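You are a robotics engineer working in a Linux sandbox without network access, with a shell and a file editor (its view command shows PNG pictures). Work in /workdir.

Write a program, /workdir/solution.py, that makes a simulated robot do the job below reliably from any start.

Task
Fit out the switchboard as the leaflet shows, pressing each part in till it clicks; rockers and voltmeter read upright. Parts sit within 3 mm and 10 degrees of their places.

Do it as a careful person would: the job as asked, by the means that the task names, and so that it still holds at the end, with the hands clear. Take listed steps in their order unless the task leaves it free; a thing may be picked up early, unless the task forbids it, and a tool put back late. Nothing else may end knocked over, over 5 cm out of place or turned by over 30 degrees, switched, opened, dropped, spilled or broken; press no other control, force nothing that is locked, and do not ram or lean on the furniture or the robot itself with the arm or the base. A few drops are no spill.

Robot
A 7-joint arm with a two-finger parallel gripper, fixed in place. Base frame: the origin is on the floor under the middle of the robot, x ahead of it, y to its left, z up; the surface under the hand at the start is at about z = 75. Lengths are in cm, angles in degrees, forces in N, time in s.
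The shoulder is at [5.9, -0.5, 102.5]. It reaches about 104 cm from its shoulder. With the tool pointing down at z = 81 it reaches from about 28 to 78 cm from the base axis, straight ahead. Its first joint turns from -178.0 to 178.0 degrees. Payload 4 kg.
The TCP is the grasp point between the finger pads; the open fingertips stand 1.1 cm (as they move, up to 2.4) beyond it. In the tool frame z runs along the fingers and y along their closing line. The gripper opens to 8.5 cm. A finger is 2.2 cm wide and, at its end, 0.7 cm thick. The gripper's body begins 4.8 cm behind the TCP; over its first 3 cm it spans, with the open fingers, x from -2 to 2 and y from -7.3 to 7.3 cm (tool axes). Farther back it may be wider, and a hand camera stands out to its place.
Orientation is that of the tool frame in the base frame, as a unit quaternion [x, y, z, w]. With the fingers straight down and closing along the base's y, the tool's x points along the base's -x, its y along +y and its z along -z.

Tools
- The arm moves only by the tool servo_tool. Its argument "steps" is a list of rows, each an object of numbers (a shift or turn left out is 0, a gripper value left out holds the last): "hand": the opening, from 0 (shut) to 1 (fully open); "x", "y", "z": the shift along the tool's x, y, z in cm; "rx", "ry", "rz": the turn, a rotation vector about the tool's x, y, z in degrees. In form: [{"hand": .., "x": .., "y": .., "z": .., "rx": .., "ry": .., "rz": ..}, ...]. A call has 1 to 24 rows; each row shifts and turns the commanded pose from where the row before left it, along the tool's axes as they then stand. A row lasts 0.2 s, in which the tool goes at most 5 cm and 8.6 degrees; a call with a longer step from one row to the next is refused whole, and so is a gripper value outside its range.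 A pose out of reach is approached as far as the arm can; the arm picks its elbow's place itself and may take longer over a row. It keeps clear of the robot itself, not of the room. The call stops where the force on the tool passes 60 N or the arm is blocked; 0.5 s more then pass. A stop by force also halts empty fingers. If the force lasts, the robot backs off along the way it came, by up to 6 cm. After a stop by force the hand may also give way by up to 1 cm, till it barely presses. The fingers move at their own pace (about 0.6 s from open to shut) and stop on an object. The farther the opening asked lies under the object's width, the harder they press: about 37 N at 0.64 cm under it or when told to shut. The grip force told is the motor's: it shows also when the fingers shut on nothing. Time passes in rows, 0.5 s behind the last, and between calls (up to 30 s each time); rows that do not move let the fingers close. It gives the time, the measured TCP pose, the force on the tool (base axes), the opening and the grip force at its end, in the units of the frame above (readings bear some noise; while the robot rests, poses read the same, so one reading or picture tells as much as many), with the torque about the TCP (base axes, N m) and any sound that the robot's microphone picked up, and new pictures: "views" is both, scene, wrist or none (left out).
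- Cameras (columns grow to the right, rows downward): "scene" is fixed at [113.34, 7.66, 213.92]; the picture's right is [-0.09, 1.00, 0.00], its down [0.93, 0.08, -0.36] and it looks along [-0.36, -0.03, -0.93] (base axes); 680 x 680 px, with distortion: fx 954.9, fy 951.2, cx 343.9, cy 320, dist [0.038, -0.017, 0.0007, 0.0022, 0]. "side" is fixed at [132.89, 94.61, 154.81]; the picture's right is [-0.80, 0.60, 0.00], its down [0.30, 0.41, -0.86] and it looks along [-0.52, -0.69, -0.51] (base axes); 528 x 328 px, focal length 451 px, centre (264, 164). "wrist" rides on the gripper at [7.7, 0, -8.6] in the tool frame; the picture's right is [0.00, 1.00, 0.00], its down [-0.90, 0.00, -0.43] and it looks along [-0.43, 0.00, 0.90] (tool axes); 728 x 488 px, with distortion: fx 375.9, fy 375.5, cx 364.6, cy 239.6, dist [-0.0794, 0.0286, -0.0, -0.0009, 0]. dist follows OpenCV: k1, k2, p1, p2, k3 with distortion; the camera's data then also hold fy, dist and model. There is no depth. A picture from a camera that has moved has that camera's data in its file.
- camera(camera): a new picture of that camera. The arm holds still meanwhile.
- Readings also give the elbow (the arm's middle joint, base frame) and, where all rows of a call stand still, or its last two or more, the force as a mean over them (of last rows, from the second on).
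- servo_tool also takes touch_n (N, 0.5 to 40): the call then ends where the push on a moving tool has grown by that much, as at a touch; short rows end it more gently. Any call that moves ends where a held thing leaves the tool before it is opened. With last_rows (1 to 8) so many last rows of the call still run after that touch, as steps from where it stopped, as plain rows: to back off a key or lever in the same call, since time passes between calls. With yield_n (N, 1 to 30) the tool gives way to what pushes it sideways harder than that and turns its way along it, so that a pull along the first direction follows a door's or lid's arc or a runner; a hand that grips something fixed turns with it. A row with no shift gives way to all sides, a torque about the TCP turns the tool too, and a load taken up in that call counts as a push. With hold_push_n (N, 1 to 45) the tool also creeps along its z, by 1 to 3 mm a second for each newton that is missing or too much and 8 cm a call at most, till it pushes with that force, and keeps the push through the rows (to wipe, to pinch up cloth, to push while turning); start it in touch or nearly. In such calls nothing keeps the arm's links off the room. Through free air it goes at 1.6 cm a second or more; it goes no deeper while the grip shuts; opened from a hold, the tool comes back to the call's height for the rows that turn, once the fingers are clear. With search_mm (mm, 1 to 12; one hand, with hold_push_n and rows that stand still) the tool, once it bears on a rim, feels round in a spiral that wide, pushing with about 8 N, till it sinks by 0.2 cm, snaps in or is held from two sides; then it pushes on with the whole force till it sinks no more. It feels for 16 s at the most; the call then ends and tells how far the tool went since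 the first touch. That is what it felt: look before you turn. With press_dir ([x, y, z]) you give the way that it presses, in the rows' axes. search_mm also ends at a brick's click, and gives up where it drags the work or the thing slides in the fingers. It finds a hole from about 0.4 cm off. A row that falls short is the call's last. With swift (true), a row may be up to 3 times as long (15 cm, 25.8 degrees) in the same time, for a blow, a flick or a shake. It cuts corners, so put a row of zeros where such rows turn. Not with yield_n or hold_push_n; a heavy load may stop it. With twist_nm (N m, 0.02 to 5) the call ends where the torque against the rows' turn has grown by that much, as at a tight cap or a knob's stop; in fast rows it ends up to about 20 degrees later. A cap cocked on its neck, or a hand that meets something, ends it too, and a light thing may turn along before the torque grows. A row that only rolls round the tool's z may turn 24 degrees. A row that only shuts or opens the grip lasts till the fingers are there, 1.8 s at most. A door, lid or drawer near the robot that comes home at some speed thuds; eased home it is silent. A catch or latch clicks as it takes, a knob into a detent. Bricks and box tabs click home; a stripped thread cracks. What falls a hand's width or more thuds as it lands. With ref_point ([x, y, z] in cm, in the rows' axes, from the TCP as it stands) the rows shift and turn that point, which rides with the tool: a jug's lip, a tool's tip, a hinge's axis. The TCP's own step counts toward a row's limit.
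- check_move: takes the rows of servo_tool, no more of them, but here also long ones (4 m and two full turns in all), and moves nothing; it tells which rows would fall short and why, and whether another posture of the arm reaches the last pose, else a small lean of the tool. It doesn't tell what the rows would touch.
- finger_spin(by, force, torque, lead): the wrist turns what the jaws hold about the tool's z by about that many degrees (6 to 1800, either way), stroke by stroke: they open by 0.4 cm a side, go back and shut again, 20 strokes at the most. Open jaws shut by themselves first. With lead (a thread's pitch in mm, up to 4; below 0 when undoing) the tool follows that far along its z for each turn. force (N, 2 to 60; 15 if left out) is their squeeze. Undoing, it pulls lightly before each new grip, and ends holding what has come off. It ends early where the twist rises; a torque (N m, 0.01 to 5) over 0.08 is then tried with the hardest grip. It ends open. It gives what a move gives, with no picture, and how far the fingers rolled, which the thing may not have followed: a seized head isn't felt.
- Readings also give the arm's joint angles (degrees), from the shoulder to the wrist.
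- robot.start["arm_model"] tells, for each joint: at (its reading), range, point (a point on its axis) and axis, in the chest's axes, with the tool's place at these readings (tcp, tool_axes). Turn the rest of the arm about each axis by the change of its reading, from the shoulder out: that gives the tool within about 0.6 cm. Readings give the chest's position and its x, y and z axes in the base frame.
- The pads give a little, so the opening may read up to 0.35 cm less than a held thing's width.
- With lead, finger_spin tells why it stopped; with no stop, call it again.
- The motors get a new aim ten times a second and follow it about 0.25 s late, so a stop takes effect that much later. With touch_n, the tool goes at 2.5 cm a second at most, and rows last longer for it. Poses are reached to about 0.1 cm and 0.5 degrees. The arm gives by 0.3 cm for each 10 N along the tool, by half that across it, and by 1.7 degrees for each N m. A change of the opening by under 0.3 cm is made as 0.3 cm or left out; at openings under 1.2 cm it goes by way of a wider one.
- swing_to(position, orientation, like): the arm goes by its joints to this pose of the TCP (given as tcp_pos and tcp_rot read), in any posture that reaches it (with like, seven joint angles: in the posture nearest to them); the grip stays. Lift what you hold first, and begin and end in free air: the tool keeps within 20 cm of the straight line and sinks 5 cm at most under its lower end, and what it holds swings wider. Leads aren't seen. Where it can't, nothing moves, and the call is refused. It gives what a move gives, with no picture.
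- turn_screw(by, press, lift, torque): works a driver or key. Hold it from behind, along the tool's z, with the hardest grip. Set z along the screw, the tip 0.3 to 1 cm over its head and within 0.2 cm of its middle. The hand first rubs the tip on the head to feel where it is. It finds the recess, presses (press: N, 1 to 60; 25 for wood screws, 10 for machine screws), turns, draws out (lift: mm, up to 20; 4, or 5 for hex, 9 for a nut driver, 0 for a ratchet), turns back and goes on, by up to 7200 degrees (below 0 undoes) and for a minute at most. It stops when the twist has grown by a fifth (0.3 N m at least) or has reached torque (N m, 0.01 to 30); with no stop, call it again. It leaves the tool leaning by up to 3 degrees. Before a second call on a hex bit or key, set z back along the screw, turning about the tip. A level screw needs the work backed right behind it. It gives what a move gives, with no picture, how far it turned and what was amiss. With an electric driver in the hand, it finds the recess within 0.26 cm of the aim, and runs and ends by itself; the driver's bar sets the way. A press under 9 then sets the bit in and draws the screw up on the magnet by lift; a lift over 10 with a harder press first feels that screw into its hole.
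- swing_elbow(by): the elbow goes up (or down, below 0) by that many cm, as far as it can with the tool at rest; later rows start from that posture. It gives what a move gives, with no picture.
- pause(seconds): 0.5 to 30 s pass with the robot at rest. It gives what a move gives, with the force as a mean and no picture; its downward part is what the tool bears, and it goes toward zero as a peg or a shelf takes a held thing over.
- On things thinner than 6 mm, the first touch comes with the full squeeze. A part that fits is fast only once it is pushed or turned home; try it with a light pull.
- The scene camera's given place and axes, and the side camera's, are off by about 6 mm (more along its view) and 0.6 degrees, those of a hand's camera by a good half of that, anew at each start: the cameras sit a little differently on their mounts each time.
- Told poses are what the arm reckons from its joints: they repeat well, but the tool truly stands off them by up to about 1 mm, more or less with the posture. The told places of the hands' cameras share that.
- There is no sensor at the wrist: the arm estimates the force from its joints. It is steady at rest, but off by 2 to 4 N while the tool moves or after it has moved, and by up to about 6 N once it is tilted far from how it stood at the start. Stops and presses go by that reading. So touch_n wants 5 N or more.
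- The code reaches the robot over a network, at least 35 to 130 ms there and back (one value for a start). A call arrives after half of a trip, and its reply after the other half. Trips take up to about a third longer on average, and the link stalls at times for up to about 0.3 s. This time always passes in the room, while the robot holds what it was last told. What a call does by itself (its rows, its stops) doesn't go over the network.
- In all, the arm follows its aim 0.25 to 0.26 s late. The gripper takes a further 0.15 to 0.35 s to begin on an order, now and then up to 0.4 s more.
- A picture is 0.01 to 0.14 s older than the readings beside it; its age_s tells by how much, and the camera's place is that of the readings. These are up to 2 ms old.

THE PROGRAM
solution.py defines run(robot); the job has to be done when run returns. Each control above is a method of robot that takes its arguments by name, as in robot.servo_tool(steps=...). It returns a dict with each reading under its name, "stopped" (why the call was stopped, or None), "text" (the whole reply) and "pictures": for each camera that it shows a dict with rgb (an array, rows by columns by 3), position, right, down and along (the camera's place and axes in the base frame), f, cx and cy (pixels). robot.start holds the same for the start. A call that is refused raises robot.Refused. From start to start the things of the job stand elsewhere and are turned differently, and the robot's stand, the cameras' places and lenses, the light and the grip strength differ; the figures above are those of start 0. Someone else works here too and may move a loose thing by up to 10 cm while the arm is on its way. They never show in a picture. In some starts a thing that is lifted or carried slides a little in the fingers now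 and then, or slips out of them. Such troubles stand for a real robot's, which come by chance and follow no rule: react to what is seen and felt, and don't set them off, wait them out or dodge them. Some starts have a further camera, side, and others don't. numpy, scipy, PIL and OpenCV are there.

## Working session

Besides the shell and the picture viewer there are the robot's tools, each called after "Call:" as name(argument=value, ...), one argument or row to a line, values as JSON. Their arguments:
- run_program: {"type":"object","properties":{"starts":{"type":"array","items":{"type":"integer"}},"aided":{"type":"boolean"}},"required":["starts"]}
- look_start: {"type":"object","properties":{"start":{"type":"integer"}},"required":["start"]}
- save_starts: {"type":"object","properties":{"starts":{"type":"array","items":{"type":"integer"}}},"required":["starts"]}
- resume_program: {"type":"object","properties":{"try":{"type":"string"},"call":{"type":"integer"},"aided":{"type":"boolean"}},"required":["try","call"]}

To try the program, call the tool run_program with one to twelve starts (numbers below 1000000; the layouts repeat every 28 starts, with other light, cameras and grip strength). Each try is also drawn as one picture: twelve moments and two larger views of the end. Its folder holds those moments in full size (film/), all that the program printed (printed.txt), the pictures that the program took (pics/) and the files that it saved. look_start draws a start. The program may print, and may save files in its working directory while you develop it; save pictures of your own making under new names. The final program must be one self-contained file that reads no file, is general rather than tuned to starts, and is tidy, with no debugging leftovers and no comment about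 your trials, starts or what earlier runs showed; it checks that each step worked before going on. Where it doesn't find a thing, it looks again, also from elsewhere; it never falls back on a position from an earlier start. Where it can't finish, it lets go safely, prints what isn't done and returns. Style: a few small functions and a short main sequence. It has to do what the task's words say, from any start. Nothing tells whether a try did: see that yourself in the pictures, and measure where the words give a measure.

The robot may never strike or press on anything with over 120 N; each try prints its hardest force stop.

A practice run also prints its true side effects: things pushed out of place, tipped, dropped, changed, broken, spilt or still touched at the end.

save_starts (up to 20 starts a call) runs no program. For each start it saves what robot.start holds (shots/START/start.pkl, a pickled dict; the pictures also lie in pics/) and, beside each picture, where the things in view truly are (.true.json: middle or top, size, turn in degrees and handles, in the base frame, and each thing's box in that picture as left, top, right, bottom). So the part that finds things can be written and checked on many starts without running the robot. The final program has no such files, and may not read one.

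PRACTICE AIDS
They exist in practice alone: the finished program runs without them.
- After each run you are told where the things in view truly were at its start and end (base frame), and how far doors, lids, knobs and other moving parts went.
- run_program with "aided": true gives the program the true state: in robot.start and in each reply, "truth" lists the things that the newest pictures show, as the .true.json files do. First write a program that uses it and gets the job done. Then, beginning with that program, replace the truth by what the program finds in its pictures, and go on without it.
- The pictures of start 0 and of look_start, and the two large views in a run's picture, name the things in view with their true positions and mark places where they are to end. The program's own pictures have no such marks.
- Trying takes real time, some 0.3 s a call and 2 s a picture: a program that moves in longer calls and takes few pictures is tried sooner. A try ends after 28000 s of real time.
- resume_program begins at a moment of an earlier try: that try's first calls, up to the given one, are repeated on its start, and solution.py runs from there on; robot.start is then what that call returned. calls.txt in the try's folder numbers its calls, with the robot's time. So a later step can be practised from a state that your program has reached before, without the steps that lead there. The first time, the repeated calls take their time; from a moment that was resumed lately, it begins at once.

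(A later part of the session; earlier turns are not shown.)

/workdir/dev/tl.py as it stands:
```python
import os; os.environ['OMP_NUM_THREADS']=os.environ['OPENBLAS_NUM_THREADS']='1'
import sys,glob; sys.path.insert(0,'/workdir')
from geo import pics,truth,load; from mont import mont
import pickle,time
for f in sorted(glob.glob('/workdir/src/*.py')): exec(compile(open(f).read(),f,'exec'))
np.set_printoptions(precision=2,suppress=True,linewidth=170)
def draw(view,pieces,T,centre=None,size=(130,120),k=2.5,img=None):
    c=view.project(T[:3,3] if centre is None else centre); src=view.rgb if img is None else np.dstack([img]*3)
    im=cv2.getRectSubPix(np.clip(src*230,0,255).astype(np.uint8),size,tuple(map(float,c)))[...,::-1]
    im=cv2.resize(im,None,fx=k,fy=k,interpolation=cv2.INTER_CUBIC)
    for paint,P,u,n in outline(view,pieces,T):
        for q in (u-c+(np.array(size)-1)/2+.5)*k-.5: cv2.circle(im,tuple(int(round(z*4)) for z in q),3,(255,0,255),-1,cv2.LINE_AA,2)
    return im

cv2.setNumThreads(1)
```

```bash
cd /workdir; cat src/d_find.py; cat dev/drop.py; cat dev/tail.py; cat dev/tr.sh
```

```text
# ---------------------------------------------------------------- finding things

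HALF_TURN = pose(axes=turn(Z, 180))
NEEDLE = 225    # where the voltmeter's needle rests when the dial reads upright
CASE_STENCIL = [(-1, slab(29, 25, 0)), (1, slab(25, 21, 0))] + [(-4, corners) for _, corners in CASE[1:]]
LEAFLET_STENCIL = [(-2, slab(50, 6, 0, at=(0, 1))), (1, slab(42, 4, 0, at=(0, 2)))]
COVER_STENCIL = [(-0.7, slab(27, 7.4, 0)), (1, slab(23.3, 4, 0))]

Fit = namedtuple("Fit", "score pose")


def best(fits):
    return max(fits, key=lambda fit: fit.score, default=Fit(0, None))


def best_fit(views, pieces, guesses, freedom, reaches=(7, 5, 4, 3, 2)):
    """The guess that the pictures bear out best once it is refined."""
    return best(Fit(support(views, pieces, T), T) for T in (refine(views, pieces, T, freedom, reaches) for T in guesses))


def peaks(chart, points, count, apart):
    """The highest values of a chart, and their points in space."""
    radius = round(apart / norm(points[0, 1] - points[0, 0]))
    for _ in range(count):
        _, value, _, cell = cv2.minMaxLoc(chart)
        yield value, points[cell[::-1]]
        cv2.circle(chart, cell, radius, -1e9, -1)


def matches(chart, points, stencil, yaws, count):
    """Level poses, best first, where a stencil of weighted areas takes in the most of a chart."""
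    step, found, kept = norm(points[0, 1] - points[0, 0]), [], []
    reach = math.ceil(norm(stencil[0][1], axis=1).max() / step)
    for yaw in yaws:
        kernel = np.zeros((2 * reach + 1,) * 2, np.float32)
        for weight, corners in stencil:
            cells = (corners @ turn(Z, yaw).T)[:, :2] / step + reach
            cv2.fillConvexPoly(kernel, cv2.convexHull(cells.round().astype(np.int32)), weight)
        scores = cv2.filter2D(chart, -1, kernel, borderType=cv2.BORDER_CONSTANT)
        found += [Fit(score, pose(point, turn(Z, yaw))) for score, point in peaks(scores, points, count, 4)]
    for score, T in sorted(found, key=lambda fit: -fit.score):
        if score > 0 and len(kept) < count and all(norm(T[:3, 3] - other[:3, 3]) > 4 for other in kept):
            kept.append(T)
    return kept


def find_case(view, shape=CASE):
    points = grid(pose(view.point_at(view.K[:2, 2], PANEL)), 130, 130, 0.4)
    guesses = matches(view.shown("white", points), points, CASE_STENCIL, range(0, 360, 4), 2)
    return best_fit([view], shape, guesses + [T @ HALF_TURN for T in guesses], ON_TABLE)


def calibrate(views, case):
    """The case's pose and the camera's offset from its told place that fit pictures from several sides."""
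    mount = inv(views[0].told) @ views[0].camera
    for reach in (20, 16, 12, 8, 5, 3, 2):
        rows, offsets = [], []
        for view in views:
            points, gains, offset = edge_equations(view, CASE, case, reach)
            axes = view.camera[:3, :3]
            rows.append(np.hstack([twist_rows(points, gains, case[:3, 3]) @ ON_TABLE,
                                   -twist_rows((points - view.eye) @ axes, gains @ axes, 0)]))
            offsets.append(offset)
        change = robust_solve(np.vstack(rows), np.concatenate(offsets), reach / 3, 30)
        case, mount = twisted(case, ON_TABLE @ change[:3]), mount @ twisted(np.eye(4), change[3:])
        for view in views:
            view.camera = view.told @ mount
    return case, mount


def find_leaflet(view, case):
    """It stands between the robot and the case, and faces the case."""
    points = grid(pose([*0.7 * case[:2, 3], TABLE + 0.2]), 90, 90, 0.4)
    yaws = heading(case[:3, 3]) + 90 + np.arange(-45, 46, 3)
    return best_fit([view], LEAFLET, matches(view.shown("white", points), points, LEAFLET_STENCIL, yaws, 2), ON_TABLE)


def find_boards(view, case):
    """Rough poses of the wooden boards."""
    points = grid(pose([*case[:2, 3], BOARD_TOP]), 110, 110, 0.25)
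    wood = cv2.morphologyEx((view.shown("wood", points) > 0.5).astype(np.uint8), cv2.MORPH_OPEN, np.ones((3, 3)))
    for contour in cv2.findContours(wood, cv2.RETR_EXTERNAL, cv2.CHAIN_APPROX_SIMPLE)[0]:
        if cv2.contourArea(contour) * 0.25 ** 2 > 150:
            middle, _, yaw = cv2.minAreaRect(points[contour[:, 0, 1], contour[:, 0, 0], :2].astype(np.float32))
            yield pose([*middle, BOARD_TOP], turn(Z, yaw))


def fit_board(views, rough):
    return best_fit(views, BOARD, [rough, rough @ pose(axes=turn(Z, 90))], ON_TABLE, (20, 14, 9, 6, 4, 3, 2))


def find_holder(views, boards):
    """The ridge along the middle of that board on which the breakers stand in a row."""
    tops = np.vstack([face((k * PITCH, -0.9, 1.7), (k * PITCH, 0.9, 1.7)) for k in range(-2, 3)])
    ridges = [shifted(board, (HOLDER_TOP - BOARD_TOP) * Z) for board in boards]
    return best(Fit(sum(view.shown(paint, apply(ridge, tops)).sum() for view in views for paint in ("red", "blue", "orange")), ridge)
                for ridge in ridges).pose


def find_spots(view, bench):
    """Level places on the mat and the boards: x, y, z and the distance from the leaflet or the table's edge."""
    points = grid(pose([*SHOULDER[:2], TABLE]), 190, 190, 1)
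    low, high = bench.floor(points, -3), bench.floor(points, 3)
    table = ((view.shown("mat", points) > 0.5) | (high > TABLE)).astype(np.uint8)
    inland = cv2.distanceTransform(cv2.morphologyEx(table, cv2.MORPH_CLOSE, np.ones((9, 9))), cv2.DIST_L2, 5)
    level = (low == high) & (high < PANEL) & (inland > 7)
    return np.dstack([points[..., :2], high, inland])[::4, ::4][level[::4, ::4]]


@lru_cache(maxsize=None)
def looks(kind):
    """A part's turns, and how it looks from afar in each: 6 cm square, its head's paint and its black apart."""
    part, spins = one_of(kind), range(0, 360, 24) if kind in ("rocker", "breaker") else [0]
    heights = np.linspace(1, -1, 64 if len(spins) > 1 else 160)
    turns = [facing(turn(Z, 137.5 * k) @ [math.sqrt(1 - z * z), 0, z]) @ turn(Z, spin)
             for k, z in enumerate(heights) for spin in spins]
    middle, images = part.pieces[-1][1].mean(0), []
    for R in turns:
        image = np.zeros((144, 144, 3), np.uint8)
        for paint, corners in back_to_front(part.pieces[-1:] if kind == "breaker" else part.pieces, 1000 * R[2, 2]):
            cells = (((corners - middle) @ R.T)[:, :2] * 24 + 71.5).round().astype(np.int32)
            cv2.fillConvexPoly(image, cv2.convexHull(cells), (0, 255, 0) if paint == "black" else (255, 0, 0))
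        images.append(cv2.resize(image, (36, 36), interpolation=cv2.INTER_AREA)[..., :2].transpose(2, 0, 1).ravel())
    return np.array(turns), np.array(images, np.float32), middle


def attitudes(view, part, spot, floor):
    """A few unlike poses in which the part would look as the picture does at the spot; one stands and one lies."""
    turns, images, middle = looks(part.kind)
    frame = pose(spot, facing(unit(view.eye - spot)))
    points = grid(frame, 9, 9, 1 / 6)
    seen = sample(view.free, view.project(points))
    paints = np.stack([2 * view.shown(paint, points) - seen for paint in (part.pieces[-1][0], "black")])
    scores = np.lib.stride_tricks.sliding_window_view(paints, (2, 36, 36)).reshape(19 * 19, -1) @ images.T
    telling = (1, 2) if part.kind in ("rocker", "breaker") else (2,)
    ranked, kept = np.argsort(-scores.max(0)), []
    resting = [ranked[(frame[2, :3] @ turns[ranked] @ np.transpose(ups)).max(1) > 0.94][0] for ups in ([Z], part.lying)]
    for k in [*resting, *ranked[:60]]:
        R = frame[:3, :3] @ turns[k]
        if len(kept) < 6 and all(max(angle(R[:, i], T[:3, i]) for i in telling) > 30 for T in kept):
            row, column = divmod(scores[:, k].argmax(), 19)
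            T = pose(apply(frame, [(column - 9) / 6, (row - 9) / 6, 0]) - R @ middle, R)
            ray = view.eye - T[:3, 3]
            kept.append(shifted(T, ray * (floor - apply(T, part.corners)[:, 2].min()) / ray[2]))
    return kept


def likeness(views, part, T):
    """The support for a pose. The ends of the long cover count as much as its sides, and chrome is excused."""
    whole = support(views, part.pieces, T)
    if part.kind == "cover":
        return (whole + support(views, part.pieces + [(None, slab(21, 7, 0, 2.9))], T)) / 2
    return whole + 0.04 * (part.kind == "voltmeter")


def settle(bench, views, part, T, reaches=(9, 7, 5, 4, 3, 2)):
    """The part's pose refined from T. It has to rest on something, and on the flat it does so squarely."""
    if T[2, 2] > 0.9999 and bench.in_hole(part, T):
        fit = best_fit(views, part.head, [T], ANY_WAY[:, :2], reaches)
        return Fit(fit.score + 0.27 * (part.name in ("blue breaker", "cover")), fit.pose)    # their sides hardly show
    T = refine(views, part.pieces, T, ANY_WAY, reaches)
    up = T[:3, :3] @ max([Z, -Z] + part.lying, key=lambda up: T[2, :3] @ up)
    fits = [Fit(0, T)]
    if angle(up, Z) < 20:
        pivot = pose(apply(T, part.pieces[-1][1].mean(0)))
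        square, ray = pivot @ pose(axes=facing(up).T) @ inv(pivot) @ T, np.mean([view.eye for view in views], 0) - T[:3, 3]
        rises = bench.landings(part, square)
        may_lean = len(rises) > 1 or bench.in_hole(part, shifted(T, -0.4 * Z))
        fits = [Fit(-0.2 * (not may_lean or angle(up, Z) < 5), T)]
        fits += [Fit(0.1, refine(views, part.pieces, shifted(square, rise * ray / ray[2]), ON_TABLE, reaches[-3:])) for rise in rises]
    return best(Fit(bonus + 0.04 * T[2, 2] + likeness(views, part, T) - bench.unrest(part, T), T) for bonus, T in fits)


def cover_sightings(bench, views, part, points, allowed):
    seen = sum(sample(view.free, view.project(points)) for view in views)
    chart = allowed * sum(view.shown("clear", points) for view in views) / np.maximum(seen, 1)
    for T in matches(chart, points, COVER_STENCIL, range(0, 180, 4), 2):
        leanings = [T @ pose([x, 0, -0.7], turn(X, roll)) @ pose([0, 0, -1.4]) for roll in (0, -16, 16) for x in (0, -1.2, 1.2)]
        yield best(settle(bench, views, part, guess, (12, 9, 6, 4, 3, 2)) for guess in leanings)


def top_colour(views, T):
    top = apply(T, face((-0.2, -0.9, 1.85), (0.2, 0.2, 1.85)))
    r, g, b = np.median(np.vstack([sample(view.rgb, view.project(top)) for view in views]), axis=0)
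    return "blue" if b > r else "red" if g - b < 0.3 * (r - b) else "orange"


def holder_sightings(bench, views, part):
    """Fits of the breakers of this colour that stand in the holder, each found by its button."""
    for slot in (bench.holder @ pose([k * PITCH, 0, -0.15]) for k in range(-2, 3)):
        showing = [view for view in views if in_sight([view], slot[:3, 3])]
        if not showing:
            continue
        points = grid(slot @ pose(BUTTON[2] * Z), 2.4, 3.2, 0.05)
        specks = [cv2.morphologyEx(view.shown("dark", points), cv2.MORPH_TOPHAT, np.ones((13, 13))) for view in showing]
        guesses = [pose(button, slot[:3, :3]) @ spin @ pose(-BUTTON) for spin in (np.eye(4), HALF_TURN)
                   for depth, button in peaks(cv2.blur(np.min(specks, 0), (7, 7)), points, 2, 0.3) if depth > 0.35]
        fit = best(settle(bench, showing, part, T, (3, 2, 2)) for T in guesses if norm(T[:3, 3] - slot[:3, 3]) < 1)
        if fit.score and top_colour(showing, fit.pose) == part.pieces[-1][0]:
            yield fit


def twins(part):
    """The half turns after which a part looks much the same."""
    middle = pose(part.pieces[-1][1].mean(0) * Z)
    axes = {"rocker": [Z], "breaker": [X, Y, Z], "cap": [X]}.get(part.kind, [])
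    return [middle @ pose(axes=turn(axis, 180)) @ inv(middle) for axis in axes]


def patch_sightings(bench, views, part, view, points, allowed):
    """Fits at the patches of the part's paint in one picture."""
    for paint in ["white", "black"] if part.kind == "voltmeter" else [part.pieces[-1][0]]:
        chart = view.shown(paint, points) * allowed
        chart = cv2.blur(chart, (4, 4) if part.kind == "breaker" else (7, 7)) - 1.3 * cv2.blur(chart, (45, 45))
        for share, spot in peaks(chart, points, 9 if paint == "black" else 5, 2.8):
            if share > 0.15 and (part.setbacks or part.kind != "breaker" or not bench.in_holder(spot)):
                spot = bench.landfall(view.eye, spot, 0.7 if part.kind == "breaker" else 1.7)
                fit = best(settle(bench, views, part, T) for T in attitudes(view, part, spot, bench.floor(spot[None], 0)[0]))
                yield best([fit] + [settle(bench, views, part, fit.pose @ twin, (5, 4, 3, 2)) for twin in twins(part)])


def sightings(bench, views, part, centre, size, on_case=False):
    """Fits of whatever looks like the part within a square round the centre."""
    size, floor = size + 24 * (part.kind == "cover"), PANEL if on_case else BOARD_TOP
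    points = grid(pose([*centre[:2], floor + 1.7]), size, size, 0.25)
    if on_case:
        yield settle(bench, views, part, bench.seat(part), (4, 3, 2))
    if part.kind == "breaker":
        yield from holder_sightings(bench, views, part)
    if part.kind == "cover":
        yield from cover_sightings(bench, views, part, points, bench.unexplained(views[0], points, on_case))
    else:
        for view in views[:1 + part.setbacks]:
            yield from patch_sightings(bench, views, part, view, points, bench.unexplained(view, points, on_case))


def in_sight(views, point):
    return all(sample(view.free, view.project(point + slab(3, 3, 0))).min() > 0.9 for view in views)


def update_parts(bench, views, centre, size, wanted=None, on_case=False):
    """Check the loose parts in sight and search for those that are missing, no two in one place.

    Returns the parts that were seen.
    """
    claims, seen = [], []
    for part in bench.parts:
        if not views or part.seated or not (part is wanted or part.where is None or in_sight(views, part.centre)):
            continue
        fits = [] if part.where is None else [settle(bench, views, part, part.where, (5, 4, 3, 2))]
        if best(fits).score < 0.6 or (part is wanted and (part.setbacks or part.kind != "breaker")):
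            fits += sightings(bench, views, part, centre, size, on_case and part is wanted)
        doubtful = part.misses + [other.centre for other in bench.parts if other.seated and part.kind != "cover"]
        for score, T in fits:
            middle = apply(T, part.middle)
            score -= 0.18 * any(norm((spot - middle)[:2]) < 2.2 for spot in doubtful)
            stayed = part.where is not None and norm(middle - part.centre) < 1.5
            plain = any(in_sight([view], middle) for view in views) and Room(bench.leaflet_blocks(), 0).clearance(middle[None]) > 1.2
            if plain and score > (0.4 if stayed else 0.5 if part is wanted else 0.55):
                claims.append((score + 0.1 * stayed + 0.01 * (part is wanted), part, T))
    for _, part, T in sorted(claims, key=lambda claim: -claim[0]):
        if part not in seen and all(norm(apply(T, part.middle) - other.centre) > 2.3 for other in seen):
            part.where = T
            seen.append(part)
    for other in bench.others(None):
        if not other.seated and other not in seen and any(norm(other.centre - part.centre) < 2.3 for part in seen):
            other.where = None
    return seen


def needle_turn(views, T):
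    """How far the voltmeter's dial is turned from T, by its red needle; None if that does not show."""
    turns, radii = np.arange(0, 360, 2), np.linspace(0.5, 1.25, 8)
    rays = np.array([[turn(Z, NEEDLE + a) @ [r, 0, 1.23] for r in radii] for a in turns])
    colour = np.mean([sample(view.rgb, view.project(apply(T, rays))) for view in views], axis=(0, 2))
    redness = colour[:, 0] - colour[:, 1]
    redness -= np.median(redness)
    reddest = turns[redness.argmax()]
    return reddest if redness.max() > max(0.015, 2 * redness[abs(wrap(turns - reddest)) > 30].max()) else None


def lettering_turn(views, T):
    """0 or 180: a rocker's name stands just below its middle, with a blank above; None if that does not show."""
    ink = np.zeros(2)
    for view in views:
        bands = [view.project(grid(T @ pose([0, y, 1.27 + 0.13 * y]), 1.7, 0.6, 0.05)) for y in (-0.45, 0.45)]
        if min(sample(view.free, band).min() for band in bands) > 0.9:
            ink += [abs(np.diff(sample(view.rgb, band).mean(2), axis=1)).mean() for band in bands]
    return 180 * ink.argmax() if ink.max() > 1.6 * ink.min() + 0.002 else None


def button_turn(views, T):
    """0 or 180: the end of a breaker at which its dark button shows."""
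    ends = [apply(T @ spin, BUTTON + disc(0.2, 0)) for spin in (np.eye(4), HALF_TURN)]
    return 180 * np.argmax([sum(view.shown("dark", end).mean() for view in views) for end in ends])


def read_way_up(views, part):
    """Turn the part's pose to the way that its face reads, if that matters and can be seen."""
    reader = {"voltmeter": needle_turn, "rocker": lettering_turn, "breaker": button_turn}.get(part.kind)
    facing_us = [view for view in views if angle(view.eye - part.centre, part.where[:3, 2]) < 50]
    spin = 0 if reader is None else reader(facing_us, part.where) if facing_us else None
    part.readable = spin is not None
    if spin:
        part.where = part.where @ pose(axes=turn(Z, spin))
        if part.kind == "rocker":
            part.where = refine(views, part.pieces, part.where, UPRIGHT if part.where[2, 2] > 0.999 else ANY_WAY, (4, 3, 2))


# ---- fault injection: let parts fall early in a carry
import random
DROPS, _servo, _carry, _leads = {}, Arm.servo, carry, leads
RNG = random.Random()


def carry(arm, bench, part, move, goal):
    if not DROPS:
        RNG.seed(int(abs(bench.case[0, 3]) * 1e6))
        DROPS["x"] = 0
    n = DROPS.get(part, 0)
    if n < 2 and RNG.random() < ({"cover": 0.5, "voltmeter": 0.6, "outlet": 0.3, "cap": 0.6, "breaker": 0.45}.get(part.kind, 0.2) if n == 0 else 0.1):
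        DROPS[part] = n + 1
        STATE["drop"] = RNG.randrange(0, 8)
        STATE["dropped"] = part
    return _carry(arm, bench, part, move, goal)


def dev_servo(self, steps, **options):
    k = STATE.pop("drop", None)
    if k is None:
        return _servo(self, steps, **options)
    k = min(k, len(steps) - 1)
    steps = [dict(s) for s in steps[:k + 3]]
    steps[k]["hand"] = min(1, (self.gap + 1.2) / 8.5)
    _servo(self, steps, **options)
    _servo(self, [{}] * 3)
    self.reply = dict(self.reply, stopped="injected drop")
    say("INJECTED", STATE["dropped"].name)


Arm.servo = dev_servo


def leads(arm, bench, part):
    return itertools.islice(_leads(arm, bench, part), 6)


_install = install


def install(arm, bench, part):
    if not _install(arm, bench, part):
        print("FAILED", part.name)
        say("FAILED", part.name)
        part.where = None
        if part.kind == "outlet":
            bench.parts[2].seat = (5, ROUND_ROW, 0)
    return True


def print(*a, _print=print):
    if "slipped" not in str(a[0]):
        _print(*a)


# ================================================================ development only
import copy, pickle, time, traceback, re
np.set_printoptions(precision=2, suppress=True, linewidth=170)
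LOG, PICS, TRACE, STATE = [], [], [], {"t": 0, "truth": []}
TN = {'voltmeter': 'round voltmeter', 'outlet': 'black power outlet', 'cap': 'red outlet cap', 'cover': 'clear breaker cover'}


def say(*a):
    TRACE.append(f"{STATE['t']:6.1f} " + " ".join(map(str, a)))


class Spy:
    def __init__(self, robot):
        self.robot, self.start, self.Refused, self.n = robot, robot.start, robot.Refused, 0

    def __getattr__(self, name):
        def call(**k):
            try:
                r = getattr(self.robot, name)(**k)
            except self.Refused as e:
                say("REFUSED", name, e)
                raise
            self.n += 1
            STATE["t"] = r.get("clock", STATE["t"])
            STATE["last"] = r
            heard = re.findall(r"heard: [^\n]*|the tool went[^\n]*", r["text"])
            opts = {a: b for a, b in k.items() if a not in ("steps", "press_dir", "position", "like", "orientation")}
            if name != "camera":
                say(f"   #{self.n} {name} n={len(k.get('steps', []))} {opts or ''} p={np.array(r['tcp_pos'])} F={np.array(r['contact_force']).round(1)} gap={r['finger_gap']} el={r['elbow'][2]:.0f} j3={r['joint angles'][2]:.0f} j7={r['joint angles'][6]:.0f}",
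                    *heard, (r["stopped"] or "")[:110])
            return r
        return call


_view = Arm.view


def dev_view(self, camera="wrist"):
    v = _view(self, camera)
    r = STATE["last"]
    p = dict(r["pictures"][camera])
    p["rgb"] = cv2.imencode(".png", np.asarray(p["rgb"]))[1]
    p.update(tool=self.tool, gap=self.gap, truth=r.get("truth", []), mount=self.mounts[camera], kind=camera, elbow=self.reply["elbow"],
             t=STATE["t"], call=self.robot.n)
    v.index, v.truth, v.tool = len(PICS), p["truth"], self.tool
    PICS.append(p)
    return v


Arm.view = dev_view


def off(part, T, views):
    ts = [t for v in views[::-1] for t in v.truth if t["name"] == TN.get(part.name, part.name)]
    if T is None or not ts:
        return "?"
    c = apply(T, part.middle)
    t = min(ts, key=lambda t: norm(c - t["centre"]))
    return f"{c - t['centre']} tilt {angle(T[:3, 2], Z):.0f}/{t['tilt']} yaw {heading(T[:3, 0]):.0f}/{t['yaw']:.0f}"


def snapshot(bench):
    return dict(case=bench.case, leaflet=bench.leaflet, holder=bench.holder, boards=bench.boards, spots=bench.spots,
                parts=[(p.where, p.readable, p.seated, p.slot) for p in bench.parts])


def note(tag, bench, part, views, **k):
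    if "move" in k:
        k["move"] = tuple(k["move"])
    LOG.append(dict(tag=tag, bench=snapshot(bench), part=bench.parts.index(part) if part else None, views=[v.index for v in views], t=STATE["t"], **k))
    if tag == "hover":
        say("hover", len(LOG) - 1, f"sup {support(views[-1:], part.head if bench.in_hole(part, part.where) else part.pieces, part.where, 8):.2f}", off(part, part.where, views))
    if tag == "refit":
        say("refit", len(LOG) - 1, off(part, part.where, views))
    if tag == "carried":
        T = views[0].tool @ inv(k["hold"])
        say("carried", len(LOG) - 1, f"sup {support(views, part.pieces, T, 8):.2f} case {support(views, bench.case_shape(), bench.case, 8):.2f}", off(part, T, views))


_update, _plan, _run, _recover = update_parts, plan, run, recover


def update_parts(bench, views, centre, size, wanted=None, on_case=False):
    note("update", bench, wanted, views, centre=centre, size=size, on_case=on_case)
    t0 = time.process_time()
    seen = _update(bench, views, centre, size, wanted, on_case)
    say("update", len(LOG) - 1, wanted and wanted.name, f"size {size} cpu {time.process_time() - t0:.1f}", "seen" if wanted in seen else "NOT SEEN" if wanted else [p.name for p in seen],
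        off(wanted, wanted.where, views) if wanted else "")
    return seen


def plan(bench, part):
    note("plan", bench, part, [])
    t0 = time.process_time()
    m = _plan(bench, part)
    if m:
        a, b = part.where @ m.hold, m.goal @ m.hold
        say("PLAN", len(LOG) - 1, part.name, f"{'seat' if m.final else 'ROUGH' if m.rough else 'mat'} {'XYZ'[abs(m.hold[:3, 1]).argmax()]} w{m.width:.1f}+{m.opening - m.width:.1f} tilt {tilt_of(a):.0f}>{tilt_of(b):.0f}",
            f"readable {part.readable} tip {apply(m.hold, [0, 0, fingertip(m.width)])} pick {a[:3, 3]} place {b[:3, 3]} cpu {time.process_time() - t0:.1f}")
    return m


def recover(arm, bench, part, *a):
    say("SETBACK", part.name, traceback.format_exc().strip().splitlines()[-1])
    return _recover(arm, bench, part, *a)


def run(robot):
    try:
        _run(Spy(robot))
    except Exception:
        print(traceback.format_exc()[-900:])
    finally:
        print("t", STATE["t"], "pics", len(PICS))
        open("trace.txt", "w").write("\n".join(TRACE) + "\n")
        pickle.dump((LOG, PICS), open("log.pkl", "wb"))
#!/bin/sh
# tr.sh RUN PATTERN [maxlines] : non-motion trace lines from the first INJECTED/SETBACK that matches
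awk -v p="$2" '($2=="INJECTED"||$2=="SETBACK") && $0~p {on=1} on && ($2!~/^#/ || /heard|went/) {print substr($0,1,210)} on && $2=="FAILED" {exit}' /workdir/runs/$1/trace.txt | head -${3:-40}
```

```bash
cd /workdir; cat dev/lg.py; cat dev/t16.py; cat dev/mkresume.py; ls runs | tail -30
```

```text
exec(open('/workdir/dev/tl.py').read())
TN={'voltmeter':'round voltmeter','outlet':'black power outlet','cap':'red outlet cap','cover':'clear breaker cover'}
def openlog(run):
    return pickle.load(open(f'/workdir/runs/{run}/log.pkl','rb'))
def mkview(p):
    q=dict(p); q['rgb']=cv2.imdecode(p['rgb'],1); v=View(q,p['mount']); hide_robot(v,p['kind'],p['tool'],p['gap'],np.array(p['elbow'])); v.truth,v.tool,v.gap=p['truth'],p['tool'],p['gap']; return v
def mkb(e):
    d=e['bench']; b=Bench(leaflet_parts(),d['case'],d['leaflet'],d['holder'],d['boards'],d['spots'])
    for p,(w,r,s,*x) in zip(b.parts,d["parts"]): p.where,p.readable,p.seated,p.slot=w,r,s,(x or [None])[0]
    return b
def true_of(part,T,views):
    ts=[t for v in views[::-1] for t in v.truth if t['name']==TN.get(part.name,part.name)]
    return min(ts,key=lambda t:norm(apply(T,part.middle)-t['centre'])) if ts else None
_openlog=openlog
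def openlog(run):
    L,P=_openlog(run)
    if L and isinstance(L[0]['bench']['boards'][0],tuple):    # older logs: refit the boards
        f=f'/tmp/boards_{run}.pkl'
        if not os.path.exists(f):
            vs=[[mkview(P[i]) for i in L[k]['views']] for k in (0,1)]
            boards=[fit_board(v,T).pose for v,(T,_) in zip(vs,L[0]['bench']['boards'])]
            pickle.dump((boards,find_holder(vs[0]+vs[1],boards)),open(f,'wb'))
        boards,holder=pickle.load(open(f,'rb'))
        for e in L: e['bench'].update(boards=boards,holder=holder)
    return L,P
"""t16.py OUT RUN:logidx ... : replay update_parts, list candidate fits, draw the result"""
exec(open('/workdir/dev/lg.py').read())
rows=[]; cache={}
for a in sys.argv[2:]:
    run,k=a.split(':'); run=run if '_' in run else '022_start'+run
    if run not in cache: cache={run:openlog(run)}
    L,P=cache[run]; e=L[int(k)]; b=mkb(e); part=b.parts[e['part']]; part.setbacks=1
    views=[mkview(P[i]) for i in e['views']]
    seated=[p.centre for p in b.parts if p.seated]
    ts=[t for v in views for t in v.truth if t['name']==TN.get(part.name,part.name) and all(norm(np.array(t['centre'])-c)>0.7 for c in seated)]
    ts.sort(key=lambda t:(t['tilt']<3,norm(np.array(t['centre'])-e['centre'])))
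    t=ts[0] if ts else None
    print(a,part.name,t and (t['centre'],t['tilt']),'on_case',e['on_case'])
    fits=[] if part.where is None else [settle(b,views,part,part.where,(5,4,3,2))]
    n0=len(fits)
    fits+=list(sightings(b,views,part,e['centre'],e['size'],e['on_case']))
    for i,(s,T) in sorted(enumerate(fits),key=lambda x:-x[1].score)[:4]:
        if T is not None: print('   %s %.2f sup %.2f tilt %.0f'%('old' if i<n0 else 'new',s,support(views,part.pieces,T),angle(T[:3,2],Z)),apply(T,part.middle)-(t['centre'] if t else 0),T[2,:3])
    seen=update_parts(b,views,e['centre'],e['size'],part,e['on_case'])
    T=part.where if part in seen else pose([0,0,-100])
    ims=[draw(v,part.pieces,T,centre=np.array(t['centre']) if t else e['centre'],size=(130,130),k=2) for v in views[:2]]
    cv2.putText(ims[0],a,(4,16),0,0.55,(255,255,255),2)
    rows.append(np.hstack((ims*2)[:2]))
while len(rows)%3: rows.append(0*rows[0])
cv2.imwrite(sys.argv[1],np.vstack([np.hstack(rows[i:i+3]) for i in range(0,len(rows),3)]))
"""usage: mkresume.py RUN LOGINDEX  -> writes /tmp/x.py that restores the bench of that log entry, prints the call to resume at"""
exec(open('/workdir/dev/lg.py').read())
run,k=sys.argv[1],int(sys.argv[2]); L,P=openlog(run); e=L[k]; b=mkb(e)
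for f in L[:k]:
    if f['tag']=='refit':
        p=mkb(f).parts[f['part']]
        if p.kind=='breaker' and b.parts[f['part']].slot is None: b.parts[f['part']].slot=p.where
mounts={p['kind']:p['mount'] for p in P}
data=dict(case=b.case,leaflet=b.leaflet,holder=b.holder,boards=b.boards,spots=b.spots,parts=[(p.where,p.readable,p.seated,p.slot) for p in b.parts],mounts=mounts)
open('/tmp/x.py','w').write(f'''
DATA = pickle.loads({pickle.dumps(data)!r})
def _run(robot):
    arm, bench = Arm(robot), Bench(leaflet_parts(), DATA["case"], DATA["leaflet"], DATA["holder"], DATA["boards"], DATA["spots"])
    arm.mounts.update(DATA["mounts"])
    for p, (p.where, p.readable, p.seated, p.slot) in zip(bench.parts, DATA["parts"]): pass
    for part in [p for p in bench.parts if not p.seated][:{sys.argv[3] if len(sys.argv)>3 else 1}]:
        print(part.name, install(arm, bench, part))
    arm.follow([lifted(arm.tool, PANEL + 16)])
''')
v=[f for f in L[:k+1] if f['views']][-1]['views']; print('call',P[v[-1]]['call'],'t',P[v[-1]]['t'])
018_start29
018_start30
018_start31
018_start32
018_start35
018_start36
018_start44
018_start46
018_start49
018_start51
018_start53
018_start54
021_start30
022_start56
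022_start59
022_start60
022_start63
022_start64
022_start73
022_start79
022_start82
023_start84
023_start85
023_start86
023_start88
023_start90
023_start91
023_start92
023_start94
023_start95
```

```bash
cd /workdir; for r in 84 86 91 94 95; do echo == $r; grep -E "FAILED|SETBACK|INJECTED" runs/023_start$r/trace.txt | cut -c1-150 | grep -v "slipped out" | head -40; done
```

```text
== 84
 128.1 INJECTED cap
 176.2 SETBACK cap <run_path>.Setback: it did not click
 358.8 INJECTED blue rocker
 644.7 INJECTED orange breaker
 733.9 INJECTED orange breaker
 762.5 SETBACK orange breaker <run_path>.Setback: the grip is 0.0 cm wide
 785.7 INJECTED orange breaker
 806.2 SETBACK orange breaker <run_path>.Setback: the grip is 0.0 cm wide
 916.5 SETBACK orange breaker <run_path>.Setback: the grip is 0.0 cm wide
 992.2 SETBACK orange breaker <run_path>.Setback: the grip is 0.0 cm wide
 995.6 FAILED orange breaker
1047.6 INJECTED red breaker
1110.1 INJECTED red breaker
== 86
 158.2 INJECTED green rocker
 217.8 SETBACK green rocker <run_path>.Setback: it was not found
 260.8 SETBACK green rocker <run_path>.Setback: it was not found
 300.6 SETBACK green rocker <run_path>.Setback: it was not found
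 340.3 SETBACK green rocker <run_path>.Setback: it was not found
 379.4 SETBACK green rocker <run_path>.Setback: it was not found
 418.6 SETBACK green rocker <run_path>.Setback: it was not found
 421.2 FAILED green rocker
 574.2 INJECTED blue rocker
 632.9 INJECTED red rocker
 839.0 INJECTED orange breaker
 907.9 INJECTED orange breaker
1018.7 SETBACK orange breaker <run_path>.Setback: the grip is 0.0 cm wide
1161.8 SETBACK orange breaker <run_path>.Setback: the grip is 0.0 cm wide
1190.8 FAILED orange breaker
1234.4 INJECTED red breaker
1258.2 SETBACK red breaker <run_path>.Setback: the grip is 0.0 cm wide
1276.9 SETBACK red breaker <run_path>.Setback: the grip is 0.0 cm wide
1297.0 SETBACK red breaker <run_path>.Setback: the grip is 0.0 cm wide
1322.8 SETBACK red breaker <run_path>.Setback: the grip is 0.0 cm wide
1393.4 SETBACK red breaker <run_path>.Setback: it could not be set down there
1447.9 SETBACK red breaker <run_path>.Setback: it could not be set down there
1461.3 FAILED red breaker
1518.9 INJECTED cover
== 91
 207.9 INJECTED green rocker
 232.4 INJECTED green rocker
 371.0 INJECTED white rocker
 558.0 INJECTED red rocker
 743.7 INJECTED orange breaker
 857.8 SETBACK orange breaker <run_path>.Setback: the grip is 0.0 cm wide
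 881.7 SETBACK orange breaker <run_path>.Setback: it has moved
 904.6 SETBACK orange breaker <run_path>.Setback: the grip is 0.0 cm wide
 944.9 INJECTED orange breaker
 961.7 SETBACK orange breaker <run_path>.Setback: there is no way to take it
 978.6 SETBACK orange breaker <run_path>.Setback: there is no way to take it
 991.5 SETBACK orange breaker <run_path>.Setback: there is no way to take it
 997.0 FAILED orange breaker
1041.0 INJECTED red breaker
1168.8 INJECTED blue breaker
1261.6 INJECTED blue breaker
1379.6 INJECTED cover
== 94
 136.2 INJECTED cap
 192.6 INJECTED green rocker
 576.2 INJECTED orange breaker
 723.6 SETBACK orange breaker <run_path>.Setback: the grip is 0.0 cm wide
 776.0 SETBACK orange breaker <run_path>.Setback: it was not found
 828.3 SETBACK orange breaker <run_path>.Setback: it was not found
 896.7 SETBACK orange breaker <run_path>.Setback: it was not found
 939.1 SETBACK orange breaker <run_path>.Setback: the grip is 0.0 cm wide
1000.5 SETBACK orange breaker <run_path>.Setback: it was not found
1003.1 FAILED orange breaker
1103.8 INJECTED cover
== 95
  68.9 INJECTED voltmeter
 273.8 INJECTED white rocker
 306.1 INJECTED white rocker
 522.1 INJECTED blue rocker
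 702.6 INJECTED orange breaker
 857.8 INJECTED orange breaker
 981.0 SETBACK orange breaker <run_path>.Setback: it was not found
1038.3 SETBACK orange breaker <run_path>.Setback: it was not found
1082.5 SETBACK orange breaker <run_path>.Setback: the grip is 0.0 cm wide
1133.0 SETBACK orange breaker <run_path>.Setback: it was not found
1166.5 SETBACK orange breaker <run_path>.Setback: the grip is 0.0 cm wide
1233.0 SETBACK orange breaker <run_path>.Setback: it was not found
1235.7 FAILED orange breaker
1279.6 INJECTED red breaker
1410.1 INJECTED red breaker
1466.1 INJECTED blue breaker
1481.0 SETBACK blue breaker <run_path>.Setback: there is no way to take it
1498.1 SETBACK blue breaker <run_path>.Setback: there is no way to take it
1514.1 SETBACK blue breaker <run_path>.Setback: there is no way to take it
1526.2 SETBACK blue breaker <run_path>.Setback: there is no way to take it
1542.9 SETBACK blue breaker <run_path>.Setback: there is no way to take it
1558.9 SETBACK blue breaker <run_path>.Setback: there is no way to take it
1565.1 FAILED blue breaker
1585.6 INJECTED cover
```

```bash
cd /workdir; awk '$1>570 && $1<800' runs/023_start94/trace.txt | cut -c1-220 | grep -vE "servo_tool n=(12|14|1[0-9]) " | head -90
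```

```text
 570.2    #367 servo_tool n=7 {'touch_n': 7} p=[57.21 11.41 80.66] F=[-0.1  1.   0.1] gap=2.24 el=132 j3=14 j7=-4 
 571.3    #368 servo_tool n=1  p=[57.22 11.45 80.7 ] F=[-0.1  2.2  0.6] gap=0.73 el=132 j3=14 j7=-4 
 572.3    #369 servo_tool n=2  p=[57.17 11.41 83.66] F=[ 0.8  0.7 -0.9] gap=0.73 el=134 j3=15 j7=-4 
 576.2    #371 servo_tool n=3  p=[ 64.63 -16.5   85.16] F=[1.3 1.4 0.8] gap=1.89 el=129 j3=14 j7=24 
 576.2 INJECTED orange breaker
 577.4    #372 servo_tool n=1  p=[ 64.63 -16.49  85.16] F=[1.1 1.4 0.7] gap=0.0 el=129 j3=14 j7=24 
 577.4 SETBACK orange breaker <run_path>.Setback: it slipped out
 578.5    #373 servo_tool n=1  p=[ 64.63 -16.49  85.16] F=[1.1 1.4 0.8] gap=2.2 el=129 j3=14 j7=24 
 579.3    #374 servo_tool n=1  p=[ 64.67 -16.51  86.06] F=[0.2 1.8 0.2] gap=2.2 el=129 j3=14 j7=24 
 580.8    #375 servo_tool n=1  p=[ 64.66 -16.52  86.03] F=[0.2 1.8 0.2] gap=8.47 el=129 j3=14 j7=24 
 583.0    #376 servo_tool n=8  p=[ 62.84 -23.97  87.71] F=[0.5 3.4 0.3] gap=8.47 el=133 j3=-8 j7=78 
 584.7    #378 servo_tool n=5  p=[ 57.01 -15.48  87.67] F=[0.7 2.7 1.1] gap=8.47 el=137 j3=-14 j7=84 
 584.7 update 86 orange breaker size 22 cpu 1.0 seen [-0.03 -0.08  0.05] tilt 90/90 yaw 93/-92
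 584.7 PLAN 87 orange breaker mat Y w2.0+1.5 tilt 0>0 readable False tip [-0.05  0.    1.15] pick [ 64.74 -19.12  81.73] place [ 59.03 -35.31  78.63] cpu 5.6
 593.2    #380 servo_tool n=1  p=[ 57.02 -15.48  87.66] F=[0.9 2.8 1.1] gap=3.53 el=137 j3=-14 j7=84 
 595.8 hover 88 sup 0.79 [-0.03 -0.08  0.05] tilt 90/90 yaw 93/-92
 595.8 refit 89 [-0.02 -0.1   0.05] tilt 90/90 yaw 63/-92
 597.9    #383 servo_tool n=7 {'touch_n': 7} p=[ 64.74 -19.13  81.64] F=[-0.4  0.8  1.7] gap=3.53 el=127 j3=-7 j7=102 
 599.1    #384 servo_tool n=1  p=[ 64.75 -19.15  81.72] F=[-0.6  1.1  1.3] gap=1.99 el=127 j3=-7 j7=103 
 600.0    #385 servo_tool n=2  p=[ 64.77 -19.16  84.79] F=[-0.3  1.1 -0.9] gap=1.99 el=128 j3=-8 j7=103 
 602.0    #386 servo_tool n=7  p=[ 58.98 -35.3   81.55] F=[-0.4  1.3 -0.1] gap=1.99 el=126 j3=-2 j7=92 
 602.0 carried 90 sup 0.51 case 0.65 [-0.04 -0.1  -0.04] tilt 90/90 yaw 120/132
 604.1    #388 servo_tool n=7 {'touch_n': 7} p=[ 58.99 -35.35  78.61] F=[1.  0.7 1.5] gap=1.99 el=124 j3=-2 j7=93 
 605.3    #389 servo_tool n=1  p=[ 58.99 -35.35  78.61] F=[0.9 1.  1. ] gap=3.15 el=124 j3=-2 j7=93 
 606.2    #390 servo_tool n=2  p=[ 59.01 -35.32  81.62] F=[ 0.   3.1 -1.5] gap=3.15 el=126 j3=-2 j7=93 
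 607.8    #391 servo_tool n=1  p=[ 59.01 -35.34  81.59] F=[-0.3  2.9 -1. ] gap=8.5 el=126 j3=-2 j7=93 
 612.1    #394 servo_tool n=5  p=[ 52.51 -31.19  84.75] F=[-0.1  1.3  2.3] gap=8.5 el=134 j3=-12 j7=85 
 612.1 update 91 orange breaker size 22 cpu 0.7 seen [-0.   -0.09  0.05] tilt 90/90 yaw 75/61
 612.1 PLAN 92 orange breaker mat Y w2.0+1.5 tilt 37>53 readable False tip [0.48 0.   0.78] pick [ 58.5  -36.26  78.68] place [ 64.71 -14.09  81.24] cpu 1.2
 615.5    #396 servo_tool n=1  p=[ 52.52 -31.2   84.73] F=[-0.1  1.2  2.2] gap=3.53 el=134 j3=-12 j7=85 
 621.3 hover 93 sup 0.73 [-0.   -0.09  0.05] tilt 90/90 yaw 75/61
 621.3 refit 94 [-0.   -0.09  0.05] tilt 90/90 yaw 123/61
 623.2    #400 servo_tool n=6 {'touch_n': 7} p=[ 58.46 -36.26  78.69] F=[-0.4  0.9  2.3] gap=3.53 el=116 j3=14 j7=-54 
 624.4    #401 servo_tool n=1  p=[ 58.46 -36.27  78.72] F=[-0.4  0.9  2.8] gap=1.99 el=117 j3=14 j7=-54 
 625.7    #402 servo_tool n=3  p=[ 58.48 -36.27  81.7 ] F=[ 0.8  2.4 -0.8] gap=1.99 el=118 j3=16 j7=-55 
 630.7    #404 swing_elbow n=0 {'by': 30} p=[ 57.78 -20.69  86.8 ] F=[ 0.8  0.  -0.5] gap=1.99 el=126 j3=10 j7=-104 
 632.5    #405 servo_tool n=6  p=[ 64.75 -14.06  84.28] F=[ 2.3  0.  -0.9] gap=1.99 el=123 j3=16 j7=-123 
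 632.5 carried 95 sup 0.46 case 0.77 [-0.04  0.02  0.04] tilt 0/0 yaw 90/90
 634.4    #407 servo_tool n=6 {'touch_n': 7} p=[ 64.68 -14.06  81.54] F=[ 0.5  0.8 -1.4] gap=1.99 el=122 j3=17 j7=-125 
 636.0    #408 servo_tool n=5 {'hold_push_n': 9} p=[ 64.73 -14.06  81.48] F=[-1.   2.3  9.2] gap=1.99 el=122 j3=17 j7=-126 
 637.7    #409 servo_tool n=5 {'hold_push_n': 3} p=[ 64.73 -14.08  81.5 ] F=[0.7 1.1 3.2] gap=1.99 el=122 j3=17 j7=-126 
 639.1    #410 servo_tool n=1  p=[ 64.71 -14.08  81.51] F=[ 0.4 -0.2 -1.5] gap=2.87 el=122 j3=17 j7=-126 
 640.0    #411 servo_tool n=2  p=[ 64.72 -14.14  84.25] F=[ 0.6  0.5 -3.1] gap=2.87 el=124 j3=17 j7=-122 
 641.6    #412 servo_tool n=1  p=[ 64.73 -14.15  84.26] F=[ 0.6  0.4 -3.2] gap=8.5 el=124 j3=17 j7=-122 
 650.5    #415 swing_elbow n=0 {'by': 30} p=[ 57.04 -15.43  87.63] F=[ 0.6  2.5 -0.6] gap=8.5 el=137 j3=-10 j7=88 
 652.2    #417 servo_tool n=5  p=[ 63.01 -24.03  87.68] F=[-0.4  2.8 -0.9] gap=8.5 el=133 j3=-5 j7=80 
 652.2 update 96 orange breaker size 22 cpu 0.9 NOT SEEN [-0.07 -0.02 -0.19] tilt 0/0 yaw 90/90
 657.7    #421 servo_tool n=6  p=[59.57 -8.53 98.31] F=[-0.6  1.4  0.5] gap=8.5 el=142 j3=18 j7=11 
 657.7 update 97 orange breaker size 44 cpu 0.5 NOT SEEN ?
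 657.7 update 98 orange breaker size 44 cpu 2.0 seen [-0.05 -0.03 -0.19] tilt 0/0 yaw 95/90
 662.7    #423 servo_tool n=9  p=[ 57.08 -15.54  87.75] F=[-0.6  2.2 -0.2] gap=8.5 el=137 j3=-8 j7=88 
 664.4    #425 servo_tool n=5  p=[ 63.   -24.01  87.59] F=[-0.9  0.9  0.3] gap=8.5 el=133 j3=-4 j7=81 
 664.4 update 99 orange breaker size 22 cpu 0.7 NOT SEEN [-0.05 -0.03 -0.19] tilt 0/0 yaw 95/90
 675.4    #431 servo_tool n=6  p=[ 56.03 -20.79  98.37] F=[-0.2  2.6  0.3] gap=8.5 el=142 j3=7 j7=4 
 675.4 update 100 orange breaker size 44 cpu 0.4 NOT SEEN ?
 675.4 update 101 orange breaker size 44 cpu 1.8 NOT SEEN ?
 682.0    #435 servo_tool n=5  p=[49.1  23.33 98.39] F=[-0.2  1.9 -0.8] gap=8.5 el=143 j3=-11 j7=-5 
 682.0 update 102 orange breaker size 44 cpu 1.0 NOT SEEN ?
 682.0 update 103 orange breaker size 44 cpu 2.1 NOT SEEN ?
 686.7    #437 servo_tool n=5  p=[51.22 13.81 98.45] F=[0.9 3.3 0.6] gap=8.5 el=144 j3=-7 j7=-2 
 688.4    #439 servo_tool n=5  p=[53.33  1.52 98.37] F=[ 0.9  2.9 -1.2] gap=8.5 el=144 j3=-1 j7=1 
 688.4 update 104 orange breaker size 44 cpu 1.3 seen [-7.38 36.29 -1.18] tilt 31/0 yaw -93/90
 694.3    #443 servo_tool n=5  p=[50.66 16.06 86.61] F=[0.8 1.9 0.6] gap=8.5 el=137 j3=-35 j7=72 
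 694.3 update 105 orange breaker size 22 cpu 1.1 NOT SEEN [-7.38 36.29 -1.18] tilt 31/0 yaw -93/90
 700.8    #447 servo_tool n=6  p=[ 66.89 -22.84  98.4 ] F=[-0.3  2.  -0.4] gap=8.5 el=138 j3=9 j7=5 
 700.8 update 106 orange breaker size 44 cpu 0.3 NOT SEEN ?
 700.8 update 107 orange breaker size 44 cpu 1.4 NOT SEEN ?
 704.2    #449 servo_tool n=5  p=[ 56.93 -25.34  98.38] F=[1.2 0.7 0. ] gap=8.5 el=141 j3=10 j7=7 
 706.1    #451 servo_tool n=6  p=[ 49.97 -35.91  98.46] F=[1.5 2.7 1.5] gap=8.5 el=141 j3=14 j7=9 
 706.1 update 108 orange breaker size 44 cpu 0.3 NOT SEEN ?
 706.1 update 109 orange breaker size 44 cpu 1.0 seen [0.07 0.2  0.9 ] tilt 22/0 yaw 90/90
 712.1    #455 servo_tool n=5  p=[ 57.2  -15.28  88.72] F=[0.4 2.2 0.2] gap=8.5 el=137 j3=-23 j7=76 
 712.1 update 110 orange breaker size 22 cpu 1.4 seen [-0.09  0.23  1.26] tilt 0/0 yaw -85/90
 712.1 PLAN 111 orange breaker seat Y w2.0+1.5 tilt 0>0 readable True tip [-0.   0.   0.6] pick [ 64.71 -16.27  83.48] place [ 64.73 -16.52  82.03] cpu 0.2
 715.4    #457 servo_tool n=1  p=[ 57.21 -15.29  88.71] F=[0.5 2.2 0.2] gap=3.53 el=137 j3=-23 j7=76 
 720.4    #459 servo_tool n=7  p=[ 64.75 -16.28  86.45] F=[-0.7  3.3 -0.1] gap=3.53 el=129 j3=24 j7=-57 
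 720.4 hover 112 sup 0.36 [-0.09  0.23  1.26] tilt 0/0 yaw -85/90
 720.4 refit 113 [-0.07  0.29  1.26] tilt 0/0 yaw -89/90
 722.3    #461 servo_tool n=6 {'touch_n': 7} p=[ 64.69 -16.19  83.48] F=[-1.   2.7  1.2] gap=3.53 el=128 j3=25 j7=-60 
 723.6    #462 servo_tool n=1  p=[ 64.68 -16.21  83.47] F=[-1.   2.7  1.1] gap=0.0 el=128 j3=25 j7=-60 
 723.6 SETBACK orange breaker <run_path>.Setback: the grip is 0.0 cm wide
 724.8    #463 servo_tool n=1  p=[ 64.68 -16.22  83.47] F=[-1.   2.7  1.2] gap=3.46 el=128 j3=25 j7=-60 
 725.8    #464 servo_tool n=2  p=[ 64.68 -16.25  86.06] F=[-0.4  1.7  0.2] gap=3.46 el=129 j3=27 j7=-60 
 727.3    #465 servo_tool n=1  p=[ 64.67 -16.23  85.98] F=[-1.2  3.3 -0.1] gap=8.5 el=128 j3=27 j7=-60 
 729.3    #466 servo_tool n=7  p=[ 57.68 -13.12  89.07] F=[ 0.5  2.3 -1.5] gap=8.5 el=136 j3=39 j7=-62 
 731.0    #468 servo_tool n=5  p=[67.11 -8.87 89.15] F=[-0.4  1.4 -0.4] gap=8.5 el=132 j3=34 j7=-59 
 731.0 update 114 orange breaker size 22 cpu 0.6 NOT SEEN [-0.07  0.29  1.26] tilt 0/0 yaw -89/90
 736.2    #472 servo_tool n=6  p=[ 56.21 -20.42  98.26] F=[ 1.2  1.9 -0.7] gap=8.5 el=142 j3=11 j7=8 
 736.2 update 115 orange breaker size 44 cpu 0.4 NOT SEEN ?
 736.2 update 116 orange breaker size 44 cpu 1.7 NOT SEEN ?
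```

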